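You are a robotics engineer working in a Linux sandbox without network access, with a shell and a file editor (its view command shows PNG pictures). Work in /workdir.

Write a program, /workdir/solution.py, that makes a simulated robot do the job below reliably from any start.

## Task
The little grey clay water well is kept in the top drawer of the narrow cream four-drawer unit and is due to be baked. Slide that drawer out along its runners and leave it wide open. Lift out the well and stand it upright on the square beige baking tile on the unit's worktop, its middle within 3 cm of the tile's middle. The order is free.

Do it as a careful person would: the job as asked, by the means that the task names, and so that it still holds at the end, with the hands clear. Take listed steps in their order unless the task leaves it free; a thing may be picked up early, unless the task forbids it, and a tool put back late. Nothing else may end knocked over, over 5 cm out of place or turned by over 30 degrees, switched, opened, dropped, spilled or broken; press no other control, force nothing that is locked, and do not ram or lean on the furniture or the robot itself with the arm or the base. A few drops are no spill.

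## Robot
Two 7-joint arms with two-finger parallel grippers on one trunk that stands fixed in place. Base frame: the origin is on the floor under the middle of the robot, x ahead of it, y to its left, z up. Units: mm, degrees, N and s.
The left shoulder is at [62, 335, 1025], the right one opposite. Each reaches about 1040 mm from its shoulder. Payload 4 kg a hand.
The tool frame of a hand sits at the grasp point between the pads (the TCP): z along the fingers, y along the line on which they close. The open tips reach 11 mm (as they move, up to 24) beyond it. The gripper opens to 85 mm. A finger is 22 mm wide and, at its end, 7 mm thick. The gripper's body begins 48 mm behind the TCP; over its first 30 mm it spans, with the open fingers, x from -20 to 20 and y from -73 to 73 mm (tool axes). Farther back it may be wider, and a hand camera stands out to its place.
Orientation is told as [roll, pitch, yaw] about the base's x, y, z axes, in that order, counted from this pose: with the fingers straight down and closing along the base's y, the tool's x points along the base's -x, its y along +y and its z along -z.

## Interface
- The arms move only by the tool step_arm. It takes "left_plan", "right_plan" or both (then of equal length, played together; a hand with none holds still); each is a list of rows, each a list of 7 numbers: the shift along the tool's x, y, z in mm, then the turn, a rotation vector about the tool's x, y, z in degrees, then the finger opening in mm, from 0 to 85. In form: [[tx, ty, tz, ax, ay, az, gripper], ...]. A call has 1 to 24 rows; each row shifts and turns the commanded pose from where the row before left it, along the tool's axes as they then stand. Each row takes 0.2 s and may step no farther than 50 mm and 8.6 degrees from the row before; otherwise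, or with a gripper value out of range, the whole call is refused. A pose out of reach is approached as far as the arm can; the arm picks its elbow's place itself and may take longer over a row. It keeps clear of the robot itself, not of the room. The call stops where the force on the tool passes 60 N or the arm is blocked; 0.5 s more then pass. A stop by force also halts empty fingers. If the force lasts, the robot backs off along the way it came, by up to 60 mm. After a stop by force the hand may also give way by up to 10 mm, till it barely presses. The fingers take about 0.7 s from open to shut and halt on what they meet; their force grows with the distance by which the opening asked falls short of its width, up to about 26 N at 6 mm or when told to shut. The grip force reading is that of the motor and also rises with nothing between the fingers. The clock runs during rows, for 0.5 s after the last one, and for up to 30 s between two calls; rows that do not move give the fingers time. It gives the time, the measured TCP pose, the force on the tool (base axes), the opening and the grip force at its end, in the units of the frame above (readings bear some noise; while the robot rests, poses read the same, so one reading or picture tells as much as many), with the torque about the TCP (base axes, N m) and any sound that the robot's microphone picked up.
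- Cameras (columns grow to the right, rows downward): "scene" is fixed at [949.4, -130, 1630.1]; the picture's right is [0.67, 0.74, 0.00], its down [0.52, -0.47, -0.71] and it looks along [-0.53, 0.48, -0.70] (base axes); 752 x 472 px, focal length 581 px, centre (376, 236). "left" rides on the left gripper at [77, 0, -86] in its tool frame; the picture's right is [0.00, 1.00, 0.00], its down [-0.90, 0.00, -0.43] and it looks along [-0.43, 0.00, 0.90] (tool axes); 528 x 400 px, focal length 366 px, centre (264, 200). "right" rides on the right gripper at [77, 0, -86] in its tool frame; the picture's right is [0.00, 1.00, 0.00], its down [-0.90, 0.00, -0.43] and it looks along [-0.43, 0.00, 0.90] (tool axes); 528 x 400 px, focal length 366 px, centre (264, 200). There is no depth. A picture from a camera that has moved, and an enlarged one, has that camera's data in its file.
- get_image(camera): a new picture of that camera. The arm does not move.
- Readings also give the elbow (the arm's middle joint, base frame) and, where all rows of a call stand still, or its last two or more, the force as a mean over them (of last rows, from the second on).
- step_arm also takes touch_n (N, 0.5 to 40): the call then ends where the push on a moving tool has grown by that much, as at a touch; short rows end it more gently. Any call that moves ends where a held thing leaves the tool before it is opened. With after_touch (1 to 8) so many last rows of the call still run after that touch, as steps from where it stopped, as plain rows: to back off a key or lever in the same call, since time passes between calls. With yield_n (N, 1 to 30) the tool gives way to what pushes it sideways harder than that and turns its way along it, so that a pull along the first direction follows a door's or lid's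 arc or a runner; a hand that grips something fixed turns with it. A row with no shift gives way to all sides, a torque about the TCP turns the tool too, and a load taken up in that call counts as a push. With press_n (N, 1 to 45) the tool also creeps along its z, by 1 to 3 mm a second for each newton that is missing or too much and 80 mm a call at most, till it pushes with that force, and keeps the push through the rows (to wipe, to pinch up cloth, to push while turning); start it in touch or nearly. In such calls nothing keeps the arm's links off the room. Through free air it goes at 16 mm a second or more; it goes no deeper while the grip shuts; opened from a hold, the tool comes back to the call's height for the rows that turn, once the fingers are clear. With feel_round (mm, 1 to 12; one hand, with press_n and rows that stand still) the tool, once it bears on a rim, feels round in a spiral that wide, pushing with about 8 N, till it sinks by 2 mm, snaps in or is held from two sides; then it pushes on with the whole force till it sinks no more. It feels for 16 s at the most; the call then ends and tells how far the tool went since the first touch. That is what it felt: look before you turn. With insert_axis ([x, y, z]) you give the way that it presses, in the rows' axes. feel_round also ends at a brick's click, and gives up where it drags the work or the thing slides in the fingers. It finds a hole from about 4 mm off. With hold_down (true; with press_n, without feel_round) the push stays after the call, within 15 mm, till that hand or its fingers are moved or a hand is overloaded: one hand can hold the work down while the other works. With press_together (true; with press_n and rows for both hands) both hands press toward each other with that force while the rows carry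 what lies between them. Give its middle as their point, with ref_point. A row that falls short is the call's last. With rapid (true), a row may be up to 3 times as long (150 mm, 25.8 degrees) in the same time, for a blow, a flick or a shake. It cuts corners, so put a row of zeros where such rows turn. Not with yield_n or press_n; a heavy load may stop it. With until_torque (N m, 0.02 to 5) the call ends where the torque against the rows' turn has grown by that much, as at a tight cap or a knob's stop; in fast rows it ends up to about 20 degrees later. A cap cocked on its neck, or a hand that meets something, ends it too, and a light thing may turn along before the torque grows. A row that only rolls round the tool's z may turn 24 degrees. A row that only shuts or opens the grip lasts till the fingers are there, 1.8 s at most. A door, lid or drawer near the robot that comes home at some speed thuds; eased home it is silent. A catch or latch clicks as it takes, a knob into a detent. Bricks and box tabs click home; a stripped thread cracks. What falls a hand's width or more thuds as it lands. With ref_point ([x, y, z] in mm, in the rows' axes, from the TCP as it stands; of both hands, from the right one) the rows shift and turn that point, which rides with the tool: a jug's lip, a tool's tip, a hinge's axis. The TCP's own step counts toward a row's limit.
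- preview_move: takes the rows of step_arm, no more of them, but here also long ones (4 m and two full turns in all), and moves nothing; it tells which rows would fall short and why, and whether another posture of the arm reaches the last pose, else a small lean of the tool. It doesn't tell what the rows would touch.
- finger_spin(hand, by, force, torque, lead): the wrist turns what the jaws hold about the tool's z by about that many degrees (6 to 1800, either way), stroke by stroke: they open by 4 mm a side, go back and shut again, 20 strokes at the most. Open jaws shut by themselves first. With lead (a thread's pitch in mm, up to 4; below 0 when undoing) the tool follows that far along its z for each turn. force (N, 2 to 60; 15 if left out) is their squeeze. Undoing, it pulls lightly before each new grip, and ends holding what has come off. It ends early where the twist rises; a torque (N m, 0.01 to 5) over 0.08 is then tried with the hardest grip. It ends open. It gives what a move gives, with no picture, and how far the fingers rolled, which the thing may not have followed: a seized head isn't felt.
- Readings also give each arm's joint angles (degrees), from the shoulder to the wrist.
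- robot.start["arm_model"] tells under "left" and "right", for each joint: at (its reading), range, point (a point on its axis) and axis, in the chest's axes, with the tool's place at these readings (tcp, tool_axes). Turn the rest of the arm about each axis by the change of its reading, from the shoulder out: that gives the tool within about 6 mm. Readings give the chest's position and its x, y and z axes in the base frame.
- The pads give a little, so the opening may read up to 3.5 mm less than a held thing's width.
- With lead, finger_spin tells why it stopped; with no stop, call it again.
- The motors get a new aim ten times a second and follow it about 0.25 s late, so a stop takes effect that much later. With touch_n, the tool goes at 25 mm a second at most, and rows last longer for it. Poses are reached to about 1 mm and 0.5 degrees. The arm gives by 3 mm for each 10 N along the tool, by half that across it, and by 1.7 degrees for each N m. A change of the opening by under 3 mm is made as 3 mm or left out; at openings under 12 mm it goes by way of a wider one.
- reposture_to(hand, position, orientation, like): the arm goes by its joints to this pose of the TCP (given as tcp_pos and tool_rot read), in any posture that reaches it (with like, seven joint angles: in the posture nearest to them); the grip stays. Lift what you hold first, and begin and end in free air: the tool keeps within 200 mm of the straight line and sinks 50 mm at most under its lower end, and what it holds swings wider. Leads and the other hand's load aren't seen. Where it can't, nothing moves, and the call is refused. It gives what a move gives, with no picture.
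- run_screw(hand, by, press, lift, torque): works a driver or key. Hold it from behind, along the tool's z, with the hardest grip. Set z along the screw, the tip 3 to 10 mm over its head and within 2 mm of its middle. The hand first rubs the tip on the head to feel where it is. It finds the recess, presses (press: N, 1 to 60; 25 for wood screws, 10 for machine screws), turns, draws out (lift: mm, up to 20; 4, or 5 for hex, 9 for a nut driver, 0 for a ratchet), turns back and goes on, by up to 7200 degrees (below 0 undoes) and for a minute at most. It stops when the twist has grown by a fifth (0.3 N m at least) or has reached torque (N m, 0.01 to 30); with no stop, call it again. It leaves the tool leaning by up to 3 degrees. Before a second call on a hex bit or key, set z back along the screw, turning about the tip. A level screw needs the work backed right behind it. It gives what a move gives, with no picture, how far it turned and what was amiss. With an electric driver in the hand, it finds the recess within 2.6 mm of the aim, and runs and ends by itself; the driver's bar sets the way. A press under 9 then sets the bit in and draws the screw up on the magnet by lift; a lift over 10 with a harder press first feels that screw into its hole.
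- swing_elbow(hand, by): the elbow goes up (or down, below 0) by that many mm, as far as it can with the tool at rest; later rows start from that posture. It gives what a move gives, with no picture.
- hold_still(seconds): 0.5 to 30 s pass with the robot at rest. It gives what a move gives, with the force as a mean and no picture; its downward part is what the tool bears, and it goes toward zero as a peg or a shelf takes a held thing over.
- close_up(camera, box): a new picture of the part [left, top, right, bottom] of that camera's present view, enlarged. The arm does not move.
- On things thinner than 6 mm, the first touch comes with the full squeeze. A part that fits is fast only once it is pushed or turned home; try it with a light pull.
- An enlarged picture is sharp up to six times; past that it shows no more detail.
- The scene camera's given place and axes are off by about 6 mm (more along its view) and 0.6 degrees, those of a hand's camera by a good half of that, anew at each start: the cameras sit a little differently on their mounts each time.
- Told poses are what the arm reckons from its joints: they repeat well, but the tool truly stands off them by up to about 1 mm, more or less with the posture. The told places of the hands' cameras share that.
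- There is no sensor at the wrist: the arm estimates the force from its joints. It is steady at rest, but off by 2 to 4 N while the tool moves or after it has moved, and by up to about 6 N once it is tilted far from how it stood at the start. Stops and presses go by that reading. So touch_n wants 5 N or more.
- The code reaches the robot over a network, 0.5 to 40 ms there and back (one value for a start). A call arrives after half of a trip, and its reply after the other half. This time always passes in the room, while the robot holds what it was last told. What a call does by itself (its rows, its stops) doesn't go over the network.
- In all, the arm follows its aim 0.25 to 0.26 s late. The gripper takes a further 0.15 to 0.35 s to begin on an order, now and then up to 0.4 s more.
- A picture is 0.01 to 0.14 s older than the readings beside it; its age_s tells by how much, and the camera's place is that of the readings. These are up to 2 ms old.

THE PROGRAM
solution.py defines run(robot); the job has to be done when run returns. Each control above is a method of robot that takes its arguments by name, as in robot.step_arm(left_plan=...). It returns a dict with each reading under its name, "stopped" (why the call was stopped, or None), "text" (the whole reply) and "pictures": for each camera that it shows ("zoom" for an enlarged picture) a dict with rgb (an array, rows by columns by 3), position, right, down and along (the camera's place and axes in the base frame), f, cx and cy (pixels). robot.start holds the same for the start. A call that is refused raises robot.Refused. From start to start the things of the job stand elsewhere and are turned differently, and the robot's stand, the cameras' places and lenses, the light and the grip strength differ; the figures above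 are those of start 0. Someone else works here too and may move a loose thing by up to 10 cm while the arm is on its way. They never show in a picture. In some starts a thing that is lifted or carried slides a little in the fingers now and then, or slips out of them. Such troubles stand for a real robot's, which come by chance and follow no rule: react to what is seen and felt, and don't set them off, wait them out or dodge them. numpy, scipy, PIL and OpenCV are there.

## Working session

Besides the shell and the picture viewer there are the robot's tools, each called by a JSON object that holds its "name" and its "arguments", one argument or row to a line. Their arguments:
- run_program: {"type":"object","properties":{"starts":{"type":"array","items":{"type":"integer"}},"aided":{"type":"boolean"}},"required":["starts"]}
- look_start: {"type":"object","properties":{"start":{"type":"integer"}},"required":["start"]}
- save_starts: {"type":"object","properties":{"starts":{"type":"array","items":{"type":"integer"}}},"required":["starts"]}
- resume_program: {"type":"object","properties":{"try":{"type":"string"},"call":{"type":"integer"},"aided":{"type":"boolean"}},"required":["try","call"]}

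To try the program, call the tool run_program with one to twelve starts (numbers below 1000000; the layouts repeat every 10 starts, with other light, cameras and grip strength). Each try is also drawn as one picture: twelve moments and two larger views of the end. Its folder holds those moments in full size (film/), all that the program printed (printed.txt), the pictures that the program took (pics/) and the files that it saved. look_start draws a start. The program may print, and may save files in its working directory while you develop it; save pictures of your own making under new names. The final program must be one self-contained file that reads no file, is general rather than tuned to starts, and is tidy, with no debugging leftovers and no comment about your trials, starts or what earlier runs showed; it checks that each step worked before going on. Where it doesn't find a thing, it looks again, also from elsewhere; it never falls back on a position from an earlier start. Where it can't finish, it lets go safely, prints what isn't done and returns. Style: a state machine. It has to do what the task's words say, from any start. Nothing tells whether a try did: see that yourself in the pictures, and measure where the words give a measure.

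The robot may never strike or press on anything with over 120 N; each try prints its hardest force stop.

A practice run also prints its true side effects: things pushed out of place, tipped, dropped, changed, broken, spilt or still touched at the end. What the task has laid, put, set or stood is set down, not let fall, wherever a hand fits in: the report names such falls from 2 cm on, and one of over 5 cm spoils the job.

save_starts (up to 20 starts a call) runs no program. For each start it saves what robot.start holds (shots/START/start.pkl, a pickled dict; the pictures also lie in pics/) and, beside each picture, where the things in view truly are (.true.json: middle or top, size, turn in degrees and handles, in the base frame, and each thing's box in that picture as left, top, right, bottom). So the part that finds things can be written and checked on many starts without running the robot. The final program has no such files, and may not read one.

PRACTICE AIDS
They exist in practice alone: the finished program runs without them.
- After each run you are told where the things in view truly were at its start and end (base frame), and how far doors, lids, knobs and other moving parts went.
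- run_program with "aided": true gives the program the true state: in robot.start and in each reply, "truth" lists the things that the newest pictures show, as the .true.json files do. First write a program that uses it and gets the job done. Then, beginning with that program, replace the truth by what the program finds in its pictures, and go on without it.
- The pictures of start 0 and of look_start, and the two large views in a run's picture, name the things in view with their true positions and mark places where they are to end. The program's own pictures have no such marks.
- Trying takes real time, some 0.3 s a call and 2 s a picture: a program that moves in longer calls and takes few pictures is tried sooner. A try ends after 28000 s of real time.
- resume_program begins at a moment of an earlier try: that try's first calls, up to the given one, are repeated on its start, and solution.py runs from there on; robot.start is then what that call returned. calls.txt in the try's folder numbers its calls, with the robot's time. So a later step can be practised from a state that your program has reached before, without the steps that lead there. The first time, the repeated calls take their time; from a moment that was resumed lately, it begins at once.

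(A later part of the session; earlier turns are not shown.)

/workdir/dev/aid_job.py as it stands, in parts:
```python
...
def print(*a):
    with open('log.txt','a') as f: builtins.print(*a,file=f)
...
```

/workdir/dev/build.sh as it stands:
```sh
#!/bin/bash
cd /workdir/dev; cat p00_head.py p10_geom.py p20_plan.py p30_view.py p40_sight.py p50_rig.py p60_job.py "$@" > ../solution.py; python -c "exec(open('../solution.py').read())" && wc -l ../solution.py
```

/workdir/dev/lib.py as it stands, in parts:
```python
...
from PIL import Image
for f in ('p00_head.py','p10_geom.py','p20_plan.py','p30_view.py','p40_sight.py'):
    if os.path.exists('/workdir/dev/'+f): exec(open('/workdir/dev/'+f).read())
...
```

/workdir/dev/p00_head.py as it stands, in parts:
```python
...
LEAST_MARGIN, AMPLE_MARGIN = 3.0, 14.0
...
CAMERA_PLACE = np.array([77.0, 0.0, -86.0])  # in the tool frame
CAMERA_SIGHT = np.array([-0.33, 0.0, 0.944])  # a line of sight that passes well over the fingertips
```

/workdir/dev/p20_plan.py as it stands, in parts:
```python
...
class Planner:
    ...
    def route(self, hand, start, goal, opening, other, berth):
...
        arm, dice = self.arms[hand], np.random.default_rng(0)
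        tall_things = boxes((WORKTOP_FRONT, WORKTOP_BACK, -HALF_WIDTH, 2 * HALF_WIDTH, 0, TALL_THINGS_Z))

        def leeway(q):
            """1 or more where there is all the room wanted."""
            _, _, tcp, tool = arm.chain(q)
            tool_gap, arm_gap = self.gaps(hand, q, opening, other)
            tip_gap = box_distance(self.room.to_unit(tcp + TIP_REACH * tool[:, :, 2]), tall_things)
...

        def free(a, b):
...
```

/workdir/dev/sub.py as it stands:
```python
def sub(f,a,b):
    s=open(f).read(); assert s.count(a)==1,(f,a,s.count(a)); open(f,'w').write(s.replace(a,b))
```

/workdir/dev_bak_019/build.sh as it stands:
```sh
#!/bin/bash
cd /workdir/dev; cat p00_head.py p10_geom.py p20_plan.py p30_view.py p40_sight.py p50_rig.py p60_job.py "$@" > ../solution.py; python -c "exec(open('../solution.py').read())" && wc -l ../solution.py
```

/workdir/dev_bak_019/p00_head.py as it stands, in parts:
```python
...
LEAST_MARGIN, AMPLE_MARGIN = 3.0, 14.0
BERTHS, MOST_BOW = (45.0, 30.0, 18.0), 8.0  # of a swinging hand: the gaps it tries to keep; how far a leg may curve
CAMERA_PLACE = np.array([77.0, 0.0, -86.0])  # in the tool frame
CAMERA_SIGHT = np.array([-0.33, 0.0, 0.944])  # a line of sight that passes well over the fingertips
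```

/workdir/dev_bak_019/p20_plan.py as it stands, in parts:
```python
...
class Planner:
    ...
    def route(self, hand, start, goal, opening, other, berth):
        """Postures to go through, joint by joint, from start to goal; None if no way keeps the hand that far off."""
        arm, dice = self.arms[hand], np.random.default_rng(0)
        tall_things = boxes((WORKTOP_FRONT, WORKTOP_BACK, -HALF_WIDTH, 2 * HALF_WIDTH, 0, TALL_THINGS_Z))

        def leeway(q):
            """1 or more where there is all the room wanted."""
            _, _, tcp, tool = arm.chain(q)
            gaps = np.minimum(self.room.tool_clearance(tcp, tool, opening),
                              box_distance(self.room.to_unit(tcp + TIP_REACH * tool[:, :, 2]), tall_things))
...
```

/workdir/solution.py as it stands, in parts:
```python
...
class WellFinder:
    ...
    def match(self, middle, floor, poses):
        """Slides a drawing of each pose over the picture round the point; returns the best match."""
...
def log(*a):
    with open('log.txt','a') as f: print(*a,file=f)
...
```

```bash
cd /workdir/dev && python - <<'E'
from sub import sub
sub('p00_head.py','''BERTHS, MOST_BOW = (45.0, 30.0, 18.0), 8.0  # of a swinging hand: the gaps it tries to keep; how far a leg may curve
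''','''BERTHS = ((45.0, 11.0), (30.0, 7.0), (30.0, 3.0), (18.0, 1.5))  # gaps for a swinging gripper and its arm, best first
MOST_BOW = 8.0  # how far one leg of a swing may curve
''')
sub('p20_plan.py','''            return np.min([tool_gap, tip_gap, 4 * arm_gap], axis=0) / berth
''','''            return np.minimum(np.minimum(tool_gap, tip_gap) / berth[0], arm_gap / berth[1])
''')
sub('p20_plan.py','''None if no way keeps the hand that far off."""''','''None if no way keeps that berth."""''')
E
sed -n '/def route/,/return None/p' p20_plan.py; time timeout 500 python k4.py 3
```

```text
    def route(self, hand, start, goal, opening, other, berth):
        """Postures to go through, joint by joint, from start to goal; None if no way keeps that berth."""
        arm, dice = self.arms[hand], np.random.default_rng(0)
        tall_things = boxes((WORKTOP_FRONT, WORKTOP_BACK, -HALF_WIDTH, 2 * HALF_WIDTH, 0, TALL_THINGS_Z))

        def leeway(q):
            """1 or more where there is all the room wanted."""
            _, _, tcp, tool = arm.chain(q)
            tool_gap, arm_gap = self.gaps(hand, q, opening, other)
            tip_gap = box_distance(self.room.to_unit(tcp + TIP_REACH * tool[:, :, 2]), tall_things)
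            return np.minimum(np.minimum(tool_gap, tip_gap) / berth[0], arm_gap / berth[1])

        def free(a, b):
            """Near the two ends, less room will do."""
            q = np.linspace(a, b, int(np.abs(b - a).max() / 2) + 2)
            wanted = np.min([low + (np.abs(q - end).max(axis=1) - 2) / 24 for end, low in zip((start, goal), ends)], 0)
            return bool(np.all(leeway(q) >= np.minimum(wanted, 1)))

        ends = leeway(np.array([start, goal]))
        if free(start, goal):
            return [goal]
        vias = start + (goal - start) * dice.uniform(size=(400, 1)) + dice.normal(size=(400, 7)) * dice.uniform(
            5, 45, size=(400, 1))
        vias = np.vstack([np.clip(vias, arm.low + 10, arm.high - 10), self.parked[hand]])
        vias = vias[(leeway(vias) > 1.2) & (np.abs(vias[:, 3]) > 20)]
        vias = vias[np.argsort(np.linalg.norm(vias - start, axis=1) + np.linalg.norm(vias - goal, axis=1))]
        from_start, to_goal = [], []
        for via in vias[:120]:
            out, back = free(start, via), free(via, goal)
            if out and back:
                return [via, goal]
            from_start += [via] * out
            to_goal += [via] * back
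        for a in from_start[:8]:
            for b in to_goal[:8]:
                if free(a, b):
                    return [a, b, goal]
        return None
123 fail 0 Counter({((45.0, 11.0), 1): 141, ((45.0, 11.0), 2): 104, ((45.0, 11.0), 0): 1, ((30.0, 7.0), 2): 1}) max t 6.2
(True, 5, 20995, 0, [7.3, 41.8], [((45.0, 11.0), 0), ((30.0, 7.0), 2), ((45.0, 11.0), 2)], 6.2)
real	3m0.101s
user	5m43.149s
sys	0m8.894s
```

```bash
cd /workdir/dev && sed -i 's/r\[0\]<45/r[0]!=BERTHS[0]/' k2.py && time timeout 520 python k2.py 019 && ./build.sh dbg.py && python ev.py 019
```

```text
73 Counter({((45.0, 11.0), 1): 39, ((45.0, 11.0), 2): 32, ((30.0, 7.0), 2): 1, ((45.0, 11.0), 3): 1}) legs old/new 344 324 max t 1.6
[((30.0, 7.0), 2, 8, 7, 1.5592918395996094, '9_start20446')]
1661 ../solution.py
019_start4393 W(-338,-42,728,-2) | t:l t60 o60 az-150 gm10.3 m10.3 TILE | w31.7-32.0 | W(335,29,876,144)
019_start5404 W(-59,-77,728,62) | t:l t38 o45 az-75 gm9.5 m9.5 TILE | w33.1-33.1 | W(340,31,876,131) | W(345,32,876,131)
019_start6515 W(-277,-32,728,96) | t:l t55 o45 az-150 gm14.0 m12.6 TILE | w31.6-32.3 | W(340,36,876,73) | W(347,36,876,73)
019_start20110 W(-281,39,728,47) | t:l t26 o60 az150 gm14.0 m14.0 TILE | r | w31.7-31.9 | W(331,34,876,83) | W(329,29,876,84)
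019_start20221 W(-328,-80,728,47) | t:None | t:l t60 o45 az-120 gm0.7 m0.7 TILE | t:r t55 o45 az-110 gm5.9 m5.9 spot | w31.6-31.6 | W(55,121,870,156) | t:l t26 o60 az90 gm14.0 m7.4 TILE | r | w33.2-33.2 | W(336,32,876,62)
019_start20332 W(-52,73,728,126) | t:None | t:l t55 o45 az40 gm3.4 m2.5 TILE | t:r t44 o45 az45 gm4.1 m4.1 spot | W(-54,77,728,126) | w33.2-33.2 | W(337,36,876,79) | W(340,32,876,81)
019_start20446 W(5,-36,728,94) | t:l t50 o45 az-10 gm12.8 m8.9 TILE | r | w31.7-31.7 | W(337,34,876,111)
019_start20557 W(-41,-32,728,124) | t:l t60 o60 az-30 gm14.0 m9.3 TILE | w32.9-32.9 | W(334,35,876,144)
019_start20668 W(10,73,728,32) | t:r t50 o45 az40 gm3.2 m3.2 TILE | t:r t50 o45 az40 gm3.2 m3.2 spot | w31.7-32.3 | W(336,30,876,13)
019_start20779 W(-184,-32,728,148) | t:l t26 o60 az-90 gm14.0 m12.1 TILE | w32.3-32.7 | W(337,27,876,45)
019_start20884 W(-60,-76,728,62) | t:l t38 o45 az-75 gm10.3 m10.3 TILE | w33.3-33.3 | W(334,28,876,131)
019_start20995 !!locate_handle SETBACK the left arm has no free way | !!locate_handle SETBACK the left arm has no free way | !!locate_handle SETBACK the left arm has no free way | !!locate_handle SETBACK the left arm has no free way | !!locate_handle SETBACK the left arm has no free way | !!locate_handle SETBACK the left arm has no free way | !!locate_handle SETBACK the left arm has no free way | !!locate_handle SETBACK the left arm has no free way | !!locate_handle SETBACK the left arm has no free way | !!locate_handle SETBACK the left arm has no free way
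real	0m20.761s
user	0m37.197s
sys	0m0.663s
```

{"name": "run_program", "arguments": {
  "starts": [20995,30005,30011,30008,30017,30006],
  "aided": false
}}

```text
start 20995: the program ran to its end; ended at 110 s after 63 calls; force stops 0; side effects: none; picture: runs/022_start20995/film.png
truly, at the start (base frame, mm): top drawer middle [895.0, 185.0, 748.0], slid to 0.0 (shut 0.0, open 445.0); baking tile top [995.0, 220.0, 876.0], turned -90.0 degrees; sheeter crank middle [472.0, -159.0, 881.0], turned to 0.0 degrees (shut 0.0, open 360.0); rear roller middle [507.0, -200.0, 865.0], turned to 0.0 degrees (shut 0.0, open 360.0); thickness dial middle [490.0, -276.0, 857.0], turned to 0.0 degrees (shut 0.0, open 90.0); clay oven temperature dial middle [793.0, 368.0, 1062.0], turned to 0.0 degrees (shut 0.0, open 270.0)
truly, at the end (base frame, mm): top drawer middle [450.0, 185.0, 748.0], slid to 445.0 (shut 0.0, open 445.0); clay water well middle [992.0, 215.0, 901.0], turned -7.0 degrees; baking tile top [995.0, 220.0, 876.0], turned -90.0 degrees; thickness dial middle [490.0, -276.0, 857.0], turned to 0.0 degrees (shut 0.0, open 90.0); clay oven temperature dial middle [793.0, 368.0, 1062.0], turned to 0.0 degrees (shut 0.0, open 270.0); rear roller middle [507.0, -200.0, 865.0], turned to 0.0 degrees (shut 0.0, open 360.0); sheeter crank middle [472.0, -159.0, 881.0], turned to 0.0 degrees (shut 0.0, open 360.0); sanding block middle [515.0, -390.0, 771.0], turned -78.0 degrees
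truly, parts that move: top drawer slides from 0 (shut) to 445 (open) mm: 0 at the start, 0 to 445 on the way, 445 at the end; sheeter crank turns from 0 (shut) to 360 (open) degrees: 0 at the start, 0 to 0 on the way, 0 at the end; rear roller turns from 0 (shut) to 360 (open) degrees: 0 at the start, 0 to 0 on the way, 0 at the end; thickness dial turns from 0 (shut) to 90 (open) degrees: 0 at the start, 0 to 0 on the way, 0 at the end; clay oven temperature dial turns from 0 (shut) to 270 (open) degrees: 0 at the start, 0 to 0 on the way, 0 at the end; clay oven timer dial turns from 0 (shut) to 270 (open) degrees: 0 at the start, 0 to 0 on the way, 0 at the end; second drawer slides from 0 (shut) to 445 (open) mm: 0 at the start, 0 to 0 on the way, 0 at the end; third drawer slides from 0 (shut) to 445 (open) mm: 0 at the start, 0 to 0 on the way, 0 at the end
The drawer is out by 444 mm.
The well stands 5 mm from the tile's middle.

start 30005: the program ran to its end; ended at 104 s after 60 calls; force stops 0; side effects: none; picture: runs/022_start30005/film.png
truly, at the start (base frame, mm): top drawer middle [895.0, 185.0, 748.0], slid to 0.0 (shut 0.0, open 445.0); baking tile top [995.0, 220.0, 876.0], turned -90.0 degrees; sheeter crank middle [472.0, -159.0, 881.0], turned to 0.0 degrees (shut 0.0, open 360.0); rear roller middle [507.0, -200.0, 865.0], turned to 0.0 degrees (shut 0.0, open 360.0); clay oven temperature dial middle [793.0, 369.0, 1062.0], turned to 0.0 degrees (shut 0.0, open 270.0); clay oven timer dial middle [793.0, 369.0, 964.0], turned to 0.0 degrees (shut 0.0, open 270.0); trivet middle [800.0, 185.0, 879.0], turned -90.0 degrees
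truly, at the end (base frame, mm): top drawer middle [450.0, 185.0, 748.0], slid to 445.0 (shut 0.0, open 445.0); clay water well middle [1001.0, 221.0, 901.0], turned 74.0 degrees; baking tile top [995.0, 220.0, 876.0], turned -90.0 degrees; thickness dial middle [490.0, -276.0, 857.0], turned to 0.0 degrees (shut 0.0, open 90.0); clay oven temperature dial middle [793.0, 369.0, 1062.0], turned to 0.0 degrees (shut 0.0, open 270.0); rear roller middle [507.0, -200.0, 865.0], turned to 0.0 degrees (shut 0.0, open 360.0); sheeter crank middle [472.0, -159.0, 881.0], turned to 0.0 degrees (shut 0.0, open 360.0); sanding block middle [515.0, -390.0, 771.0], turned -78.0 degrees
truly, parts that move: top drawer slides from 0 (shut) to 445 (open) mm: 0 at the start, 0 to 445 on the way, 445 at the end; sheeter crank turns from 0 (shut) to 360 (open) degrees: 0 at the start, 0 to 0 on the way, 0 at the end; rear roller turns from 0 (shut) to 360 (open) degrees: 0 at the start, 0 to 0 on the way, 0 at the end; clay oven temperature dial turns from 0 (shut) to 270 (open) degrees: 0 at the start, 0 to 0 on the way, 0 at the end; clay oven timer dial turns from 0 (shut) to 270 (open) degrees: 0 at the start, 0 to 0 on the way, 0 at the end; clay oven door turns from 0 (shut) to 88 (open) degrees: -0 at the start, -0 to -0 on the way, -0 at the end; second drawer slides from 0 (shut) to 445 (open) mm: 0 at the start, 0 to 0 on the way, 0 at the end; third drawer slides from 0 (shut) to 445 (open) mm: 0 at the start, 0 to 0 on the way, 0 at the end
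The drawer is out by 445 mm.
The well stands 4 mm from the tile's middle.

start 30011: the program ran to its end; ended at 165 s after 96 calls; force stops 0; side effects: none; picture: runs/022_start30011/film.png
truly, at the start (base frame, mm): top drawer middle [785.0, 411.0, 748.0], slid to 0.0 (shut 0.0, open 445.0); baking tile top [831.0, 506.0, 876.0], turned -45.0 degrees; clay oven temperature dial middle [583.0, 468.0, 1062.0], turned to 0.0 degrees (shut 0.0, open 270.0); clay oven timer dial middle [583.0, 468.0, 964.0], turned to 0.0 degrees (shut 0.0, open 270.0); clay oven door middle [437.0, 634.0, 1013.0], turned to -0.0 degrees (shut 0.0, open 88.0); trivet middle [718.0, 343.0, 879.0], turned -45.0 degrees; sheeter crank middle [729.0, -132.0, 881.0], turned to 0.0 degrees (shut 0.0, open 360.0)
truly, at the end (base frame, mm): top drawer middle [471.0, 97.0, 748.0], slid to 443.9 (shut 0.0, open 445.0); clay water well middle [833.0, 504.0, 901.0], turned 30.0 degrees; baking tile top [831.0, 506.0, 876.0], turned -45.0 degrees; clay oven temperature dial middle [583.0, 468.0, 1062.0], turned to 0.0 degrees (shut 0.0, open 270.0); clay oven door middle [437.0, 634.0, 1013.0], turned to -0.0 degrees (shut 0.0, open 88.0); clay oven timer dial middle [583.0, 468.0, 964.0], turned to 0.0 degrees (shut 0.0, open 270.0)
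truly, parts that move: top drawer slides from 0 (shut) to 445 (open) mm: 0 at the start, 0 to 443.9 on the way, 443.9 at the end; clay oven temperature dial turns from 0 (shut) to 270 (open) degrees: 0 at the start, 0 to 0 on the way, 0 at the end; clay oven timer dial turns from 0 (shut) to 270 (open) degrees: 0 at the start, 0 to 0 on the way, 0 at the end; clay oven door turns from 0 (shut) to 88 (open) degrees: -0 at the start, -0 to -0 on the way, -0 at the end; sheeter crank turns from 0 (shut) to 360 (open) degrees: 0 at the start, 0 to 0 on the way, 0 at the end; second drawer slides from 0 (shut) to 445 (open) mm: 0 at the start, 0 to 0 on the way, 0 at the end; third drawer slides from 0 (shut) to 445 (open) mm: 0 at the start, 0 to 0 on the way, 0 at the end; dial turns from 0 (shut) to 355 (open) degrees: 0 at the start, 0 to 0 on the way, 0 at the end
The drawer is out by 444 mm.
The well stands 3 mm from the tile's middle.

start 30008: the program ran to its end; ended at 114 s after 61 calls; force stops 0; side effects: none; picture: runs/022_start30008/film.png
truly, at the start (base frame, mm): top drawer middle [895.0, -115.0, 748.0], slid to 0.0 (shut 0.0, open 445.0); baking tile top [995.0, -80.0, 876.0], turned -90.0 degrees; sheeter crank middle [472.0, -459.0, 881.0], turned to 0.0 degrees (shut 0.0, open 360.0); rear roller middle [507.0, -500.0, 865.0], turned to 0.0 degrees (shut 0.0, open 360.0); trivet middle [800.0, -115.0, 879.0], turned -90.0 degrees; thickness dial middle [490.0, -576.0, 857.0], turned to 0.0 degrees (shut 0.0, open 90.0); clay oven temperature dial middle [793.0, 68.0, 1062.0], turned to 0.0 degrees (shut 0.0, open 270.0)
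truly, at the end (base frame, mm): top drawer middle [452.0, -115.0, 748.0], slid to 442.7 (shut 0.0, open 445.0); clay water well middle [999.0, -86.0, 901.0], turned 9.0 degrees; baking tile top [995.0, -80.0, 876.0], turned -90.0 degrees; sheeter crank middle [472.0, -459.0, 881.0], turned to 0.0 degrees (shut 0.0, open 360.0); rear roller middle [507.0, -500.0, 865.0], turned to 0.0 degrees (shut 0.0, open 360.0); thickness dial middle [490.0, -576.0, 857.0], turned to 0.0 degrees (shut 0.0, open 90.0)
truly, parts that move: top drawer slides from 0 (shut) to 445 (open) mm: 0 at the start, 0 to 442.7 on the way, 442.7 at the end; sheeter crank turns from 0 (shut) to 360 (open) degrees: 0 at the start, 0 to 0 on the way, 0 at the end; rear roller turns from 0 (shut) to 360 (open) degrees: 0 at the start, 0 to 0 on the way, 0 at the end; thickness dial turns from 0 (shut) to 90 (open) degrees: 0 at the start, 0 to 0 on the way, 0 at the end; clay oven temperature dial turns from 0 (shut) to 270 (open) degrees: 0 at the start, 0 to 0 on the way, 0 at the end; clay oven door turns from 0 (shut) to 88 (open) degrees: -0 at the start, -0 to -0 on the way, -0 at the end; second drawer slides from 0 (shut) to 445 (open) mm: 0 at the start, 0 to 0 on the way, 0 at the end; third drawer slides from 0 (shut) to 445 (open) mm: 0 at the start, 0 to 0 on the way, 0 at the end
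The drawer is out by 444 mm.
The well stands 7 mm from the tile's middle.

start 30017: the program ran to its end; ended at 108 s after 64 calls; force stops 0; side effects: none; picture: runs/022_start30017/film.png
truly, at the start (base frame, mm): top drawer middle [945.0, 135.0, 748.0], slid to 0.0 (shut 0.0, open 445.0); baking tile top [1045.0, 170.0, 876.0], turned -90.0 degrees; sheeter crank middle [522.0, -209.0, 881.0], turned to 0.0 degrees (shut 0.0, open 360.0); rear roller middle [557.0, -250.0, 865.0], turned to 0.0 degrees (shut 0.0, open 360.0); clay oven temperature dial middle [843.0, 318.0, 1062.0], turned to 0.0 degrees (shut 0.0, open 270.0); clay oven timer dial middle [843.0, 318.0, 964.0], turned to 0.0 degrees (shut 0.0, open 270.0)
truly, at the end (base frame, mm): top drawer middle [500.0, 135.0, 748.0], slid to 445.0 (shut 0.0, open 445.0); clay water well middle [1045.0, 166.0, 901.0], turned -37.0 degrees; baking tile top [1045.0, 170.0, 876.0], turned -90.0 degrees; sheeter crank middle [522.0, -209.0, 881.0], turned to 0.0 degrees (shut 0.0, open 360.0); rear roller middle [557.0, -250.0, 865.0], turned to 0.0 degrees (shut 0.0, open 360.0)
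truly, parts that move: top drawer slides from 0 (shut) to 445 (open) mm: 0 at the start, 0 to 445 on the way, 445 at the end; sheeter crank turns from 0 (shut) to 360 (open) degrees: 0 at the start, 0 to 0 on the way, 0 at the end; rear roller turns from 0 (shut) to 360 (open) degrees: 0 at the start, 0 to 0 on the way, 0 at the end; clay oven temperature dial turns from 0 (shut) to 270 (open) degrees: 0 at the start, 0 to 0 on the way, 0 at the end; clay oven timer dial turns from 0 (shut) to 270 (open) degrees: 0 at the start, 0 to 0 on the way, 0 at the end; kitchen scale tare button slides from 0 (shut) to 2 (open) mm: -0 at the start, -0 to -0 on the way, -0 at the end; second drawer slides from 0 (shut) to 445 (open) mm: 0 at the start, 0 to 0 on the way, 0 at the end; third drawer slides from 0 (shut) to 445 (open) mm: 0 at the start, 0 to 0 on the way, 0 at the end
The drawer is out by 444 mm.
The well stands 3 mm from the tile's middle.

start 30006: the program ran to its end; ended at 125 s after 72 calls; force stops 0; side effects: none; picture: runs/022_start30006/film.png
truly, at the start (base frame, mm): top drawer middle [845.0, 135.0, 748.0], slid to 0.0 (shut 0.0, open 445.0); baking tile top [945.0, 170.0, 876.0], turned -90.0 degrees; sheeter crank middle [422.0, -209.0, 881.0], turned to 0.0 degrees (shut 0.0, open 360.0); rear roller middle [457.0, -250.0, 865.0], turned to 0.0 degrees (shut 0.0, open 360.0); thickness dial middle [440.0, -326.0, 857.0], turned to 0.0 degrees (shut 0.0, open 90.0); clay oven temperature dial middle [743.0, 318.0, 1062.0], turned to 0.0 degrees (shut 0.0, open 270.0); clay oven timer dial middle [743.0, 318.0, 964.0], turned to 0.0 degrees (shut 0.0, open 270.0); trivet middle [750.0, 135.0, 879.0], turned -90.0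 degrees
truly, at the end (base frame, mm): top drawer middle [417.0, 135.0, 748.0], slid to 428.5 (shut 0.0, open 445.0); clay water well middle [942.0, 167.0, 901.0], turned -42.0 degrees; baking tile top [945.0, 170.0, 876.0], turned -90.0 degrees; thickness dial middle [440.0, -326.0, 857.0], turned to 0.0 degrees (shut 0.0, open 90.0); rear roller middle [457.0, -250.0, 865.0], turned to 0.0 degrees (shut 0.0, open 360.0); clay oven temperature dial middle [743.0, 318.0, 1062.0], turned to 0.0 degrees (shut 0.0, open 270.0); sheeter crank middle [422.0, -209.0, 881.0], turned to 0.0 degrees (shut 0.0, open 360.0); clay oven door middle [757.0, 539.0, 1013.0], turned to -0.0 degrees (shut 0.0, open 88.0); sanding block middle [465.0, -440.0, 771.0], turned -78.0 degrees
truly, parts that move: top drawer slides from 0 (shut) to 445 (open) mm: 0 at the start, 0 to 428.5 on the way, 428.5 at the end; sheeter crank turns from 0 (shut) to 360 (open) degrees: 0 at the start, 0 to 0 on the way, 0 at the end; rear roller turns from 0 (shut) to 360 (open) degrees: 0 at the start, 0 to 0 on the way, 0 at the end; thickness dial turns from 0 (shut) to 90 (open) degrees: 0 at the start, 0 to 0 on the way, 0 at the end; clay oven temperature dial turns from 0 (shut) to 270 (open) degrees: 0 at the start, 0 to 0 on the way, 0 at the end; clay oven timer dial turns from 0 (shut) to 270 (open) degrees: 0 at the start, 0 to 0 on the way, 0 at the end; clay oven door turns from 0 (shut) to 88 (open) degrees: -0 at the start, -0 to -0 on the way, -0 at the end; kitchen scale tare button slides from 0 (shut) to 2 (open) mm: -0 at the start, -0 to -0 on the way, -0 at the end
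The drawer is out by 430 mm.
The well stands 7 mm from the tile's middle.
```

```bash
cd /workdir/dev && python ev.py 022; python - <<'E'
import glob,re,numpy as np
from collections import Counter
F=[];D=[];C=Counter()
for f in glob.glob('/workdir/runs/022_*/log.txt')+glob.glob('/workdir/runs/019_*/log.txt'):
    for l in open(f):
        m=re.match(r'\s+repo .* F \[(.*?)\] .* dq (\d+)',l)
        if m: F.append(np.linalg.norm(np.array(m[1].split(','),float))); D.append(int(m[2]))
        if 'STOP' in l: C[re.sub(r'[\d.]+','#',l.split('STOP')[1])[:70]]+=1
        if 'REFUSED' in l: C['refused']+=1
print(len(F),'max force after a swing leg',max(F),'dq max',max(D),np.percentile(D,[50,95,99])); print(C)
E
./build.sh && cp ../solution.py final_023.py && awk 'length>120' ../solution.py | wc -l; grep -n "open(\|pickle\|truth\|log(\|import " ../solution.py; python -m pyflakes ../solution.py 2>&1 | head; grep -n -i "start [0-9]\|trial\|earlier run\|debug" ../solution.py
```

```text
022_start20995 W(-276,-32,728,96) | t:l t44 o60 az-90 gm7.6 m7.1 TILE | w31.7-31.9 | W(332,27,876,-8)
022_start30005 W(-279,-32,728,94) | t:l t50 o45 az-160 gm14.0 m12.9 TILE | w32.0-32.0 | W(341,32,876,73) | W(347,33,876,75)
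022_start30006 W(-6,-36,728,96) | t:r t64 o60 az-20 gm14.0 m10.8 TILE | r | w31.2-32.4 | W(327,33,876,139)
022_start30008 W(12,71,728,32) | t:r t50 o45 az40 gm4.8 m4.8 TILE | t:r t50 o45 az40 gm4.8 m4.8 spot | w32.4-32.4 | W(337,29,876,9)
022_start30011 W(-328,-80,728,47) | t:None | t:l t60 o45 az-120 gm0.7 m0.7 TILE | t:r t55 o45 az-110 gm5.9 m5.9 spot | w31.5-31.9 | W(53,121,870,156) | t:l t38 o60 az-50 gm14.0 m10.0 TILE | w32.7-33.1 | W(334,32,876,30)
022_start30017 W(-38,-33,728,124) | t:l t60 o60 az-30 gm14.0 m9.3 TILE | w32.7-32.7 | W(336,36,876,144)
539 max force after a swing leg 5.883026432033091 dq max 14 [1. 4. 6.]
Counter({' stopped in row # (left hand): the force on the tool changed by as muc': 2, ' stopped in row # (right hand): the force on the tool changed by as mu': 1})
1627 ../solution.py
0
8:from collections import Counter
9:from dataclasses import dataclass, replace
10:from enum import Enum
12:import cv2
13:import numpy as np
14:from scipy.spatial.transform import Rotation
792:        red, green, blue = cv2.split(np.log(cv2.GaussianBlur(self.rgb.astype(np.float32), (0, 0), 0.7) + 10))
python3.13: No module named pyflakes
```

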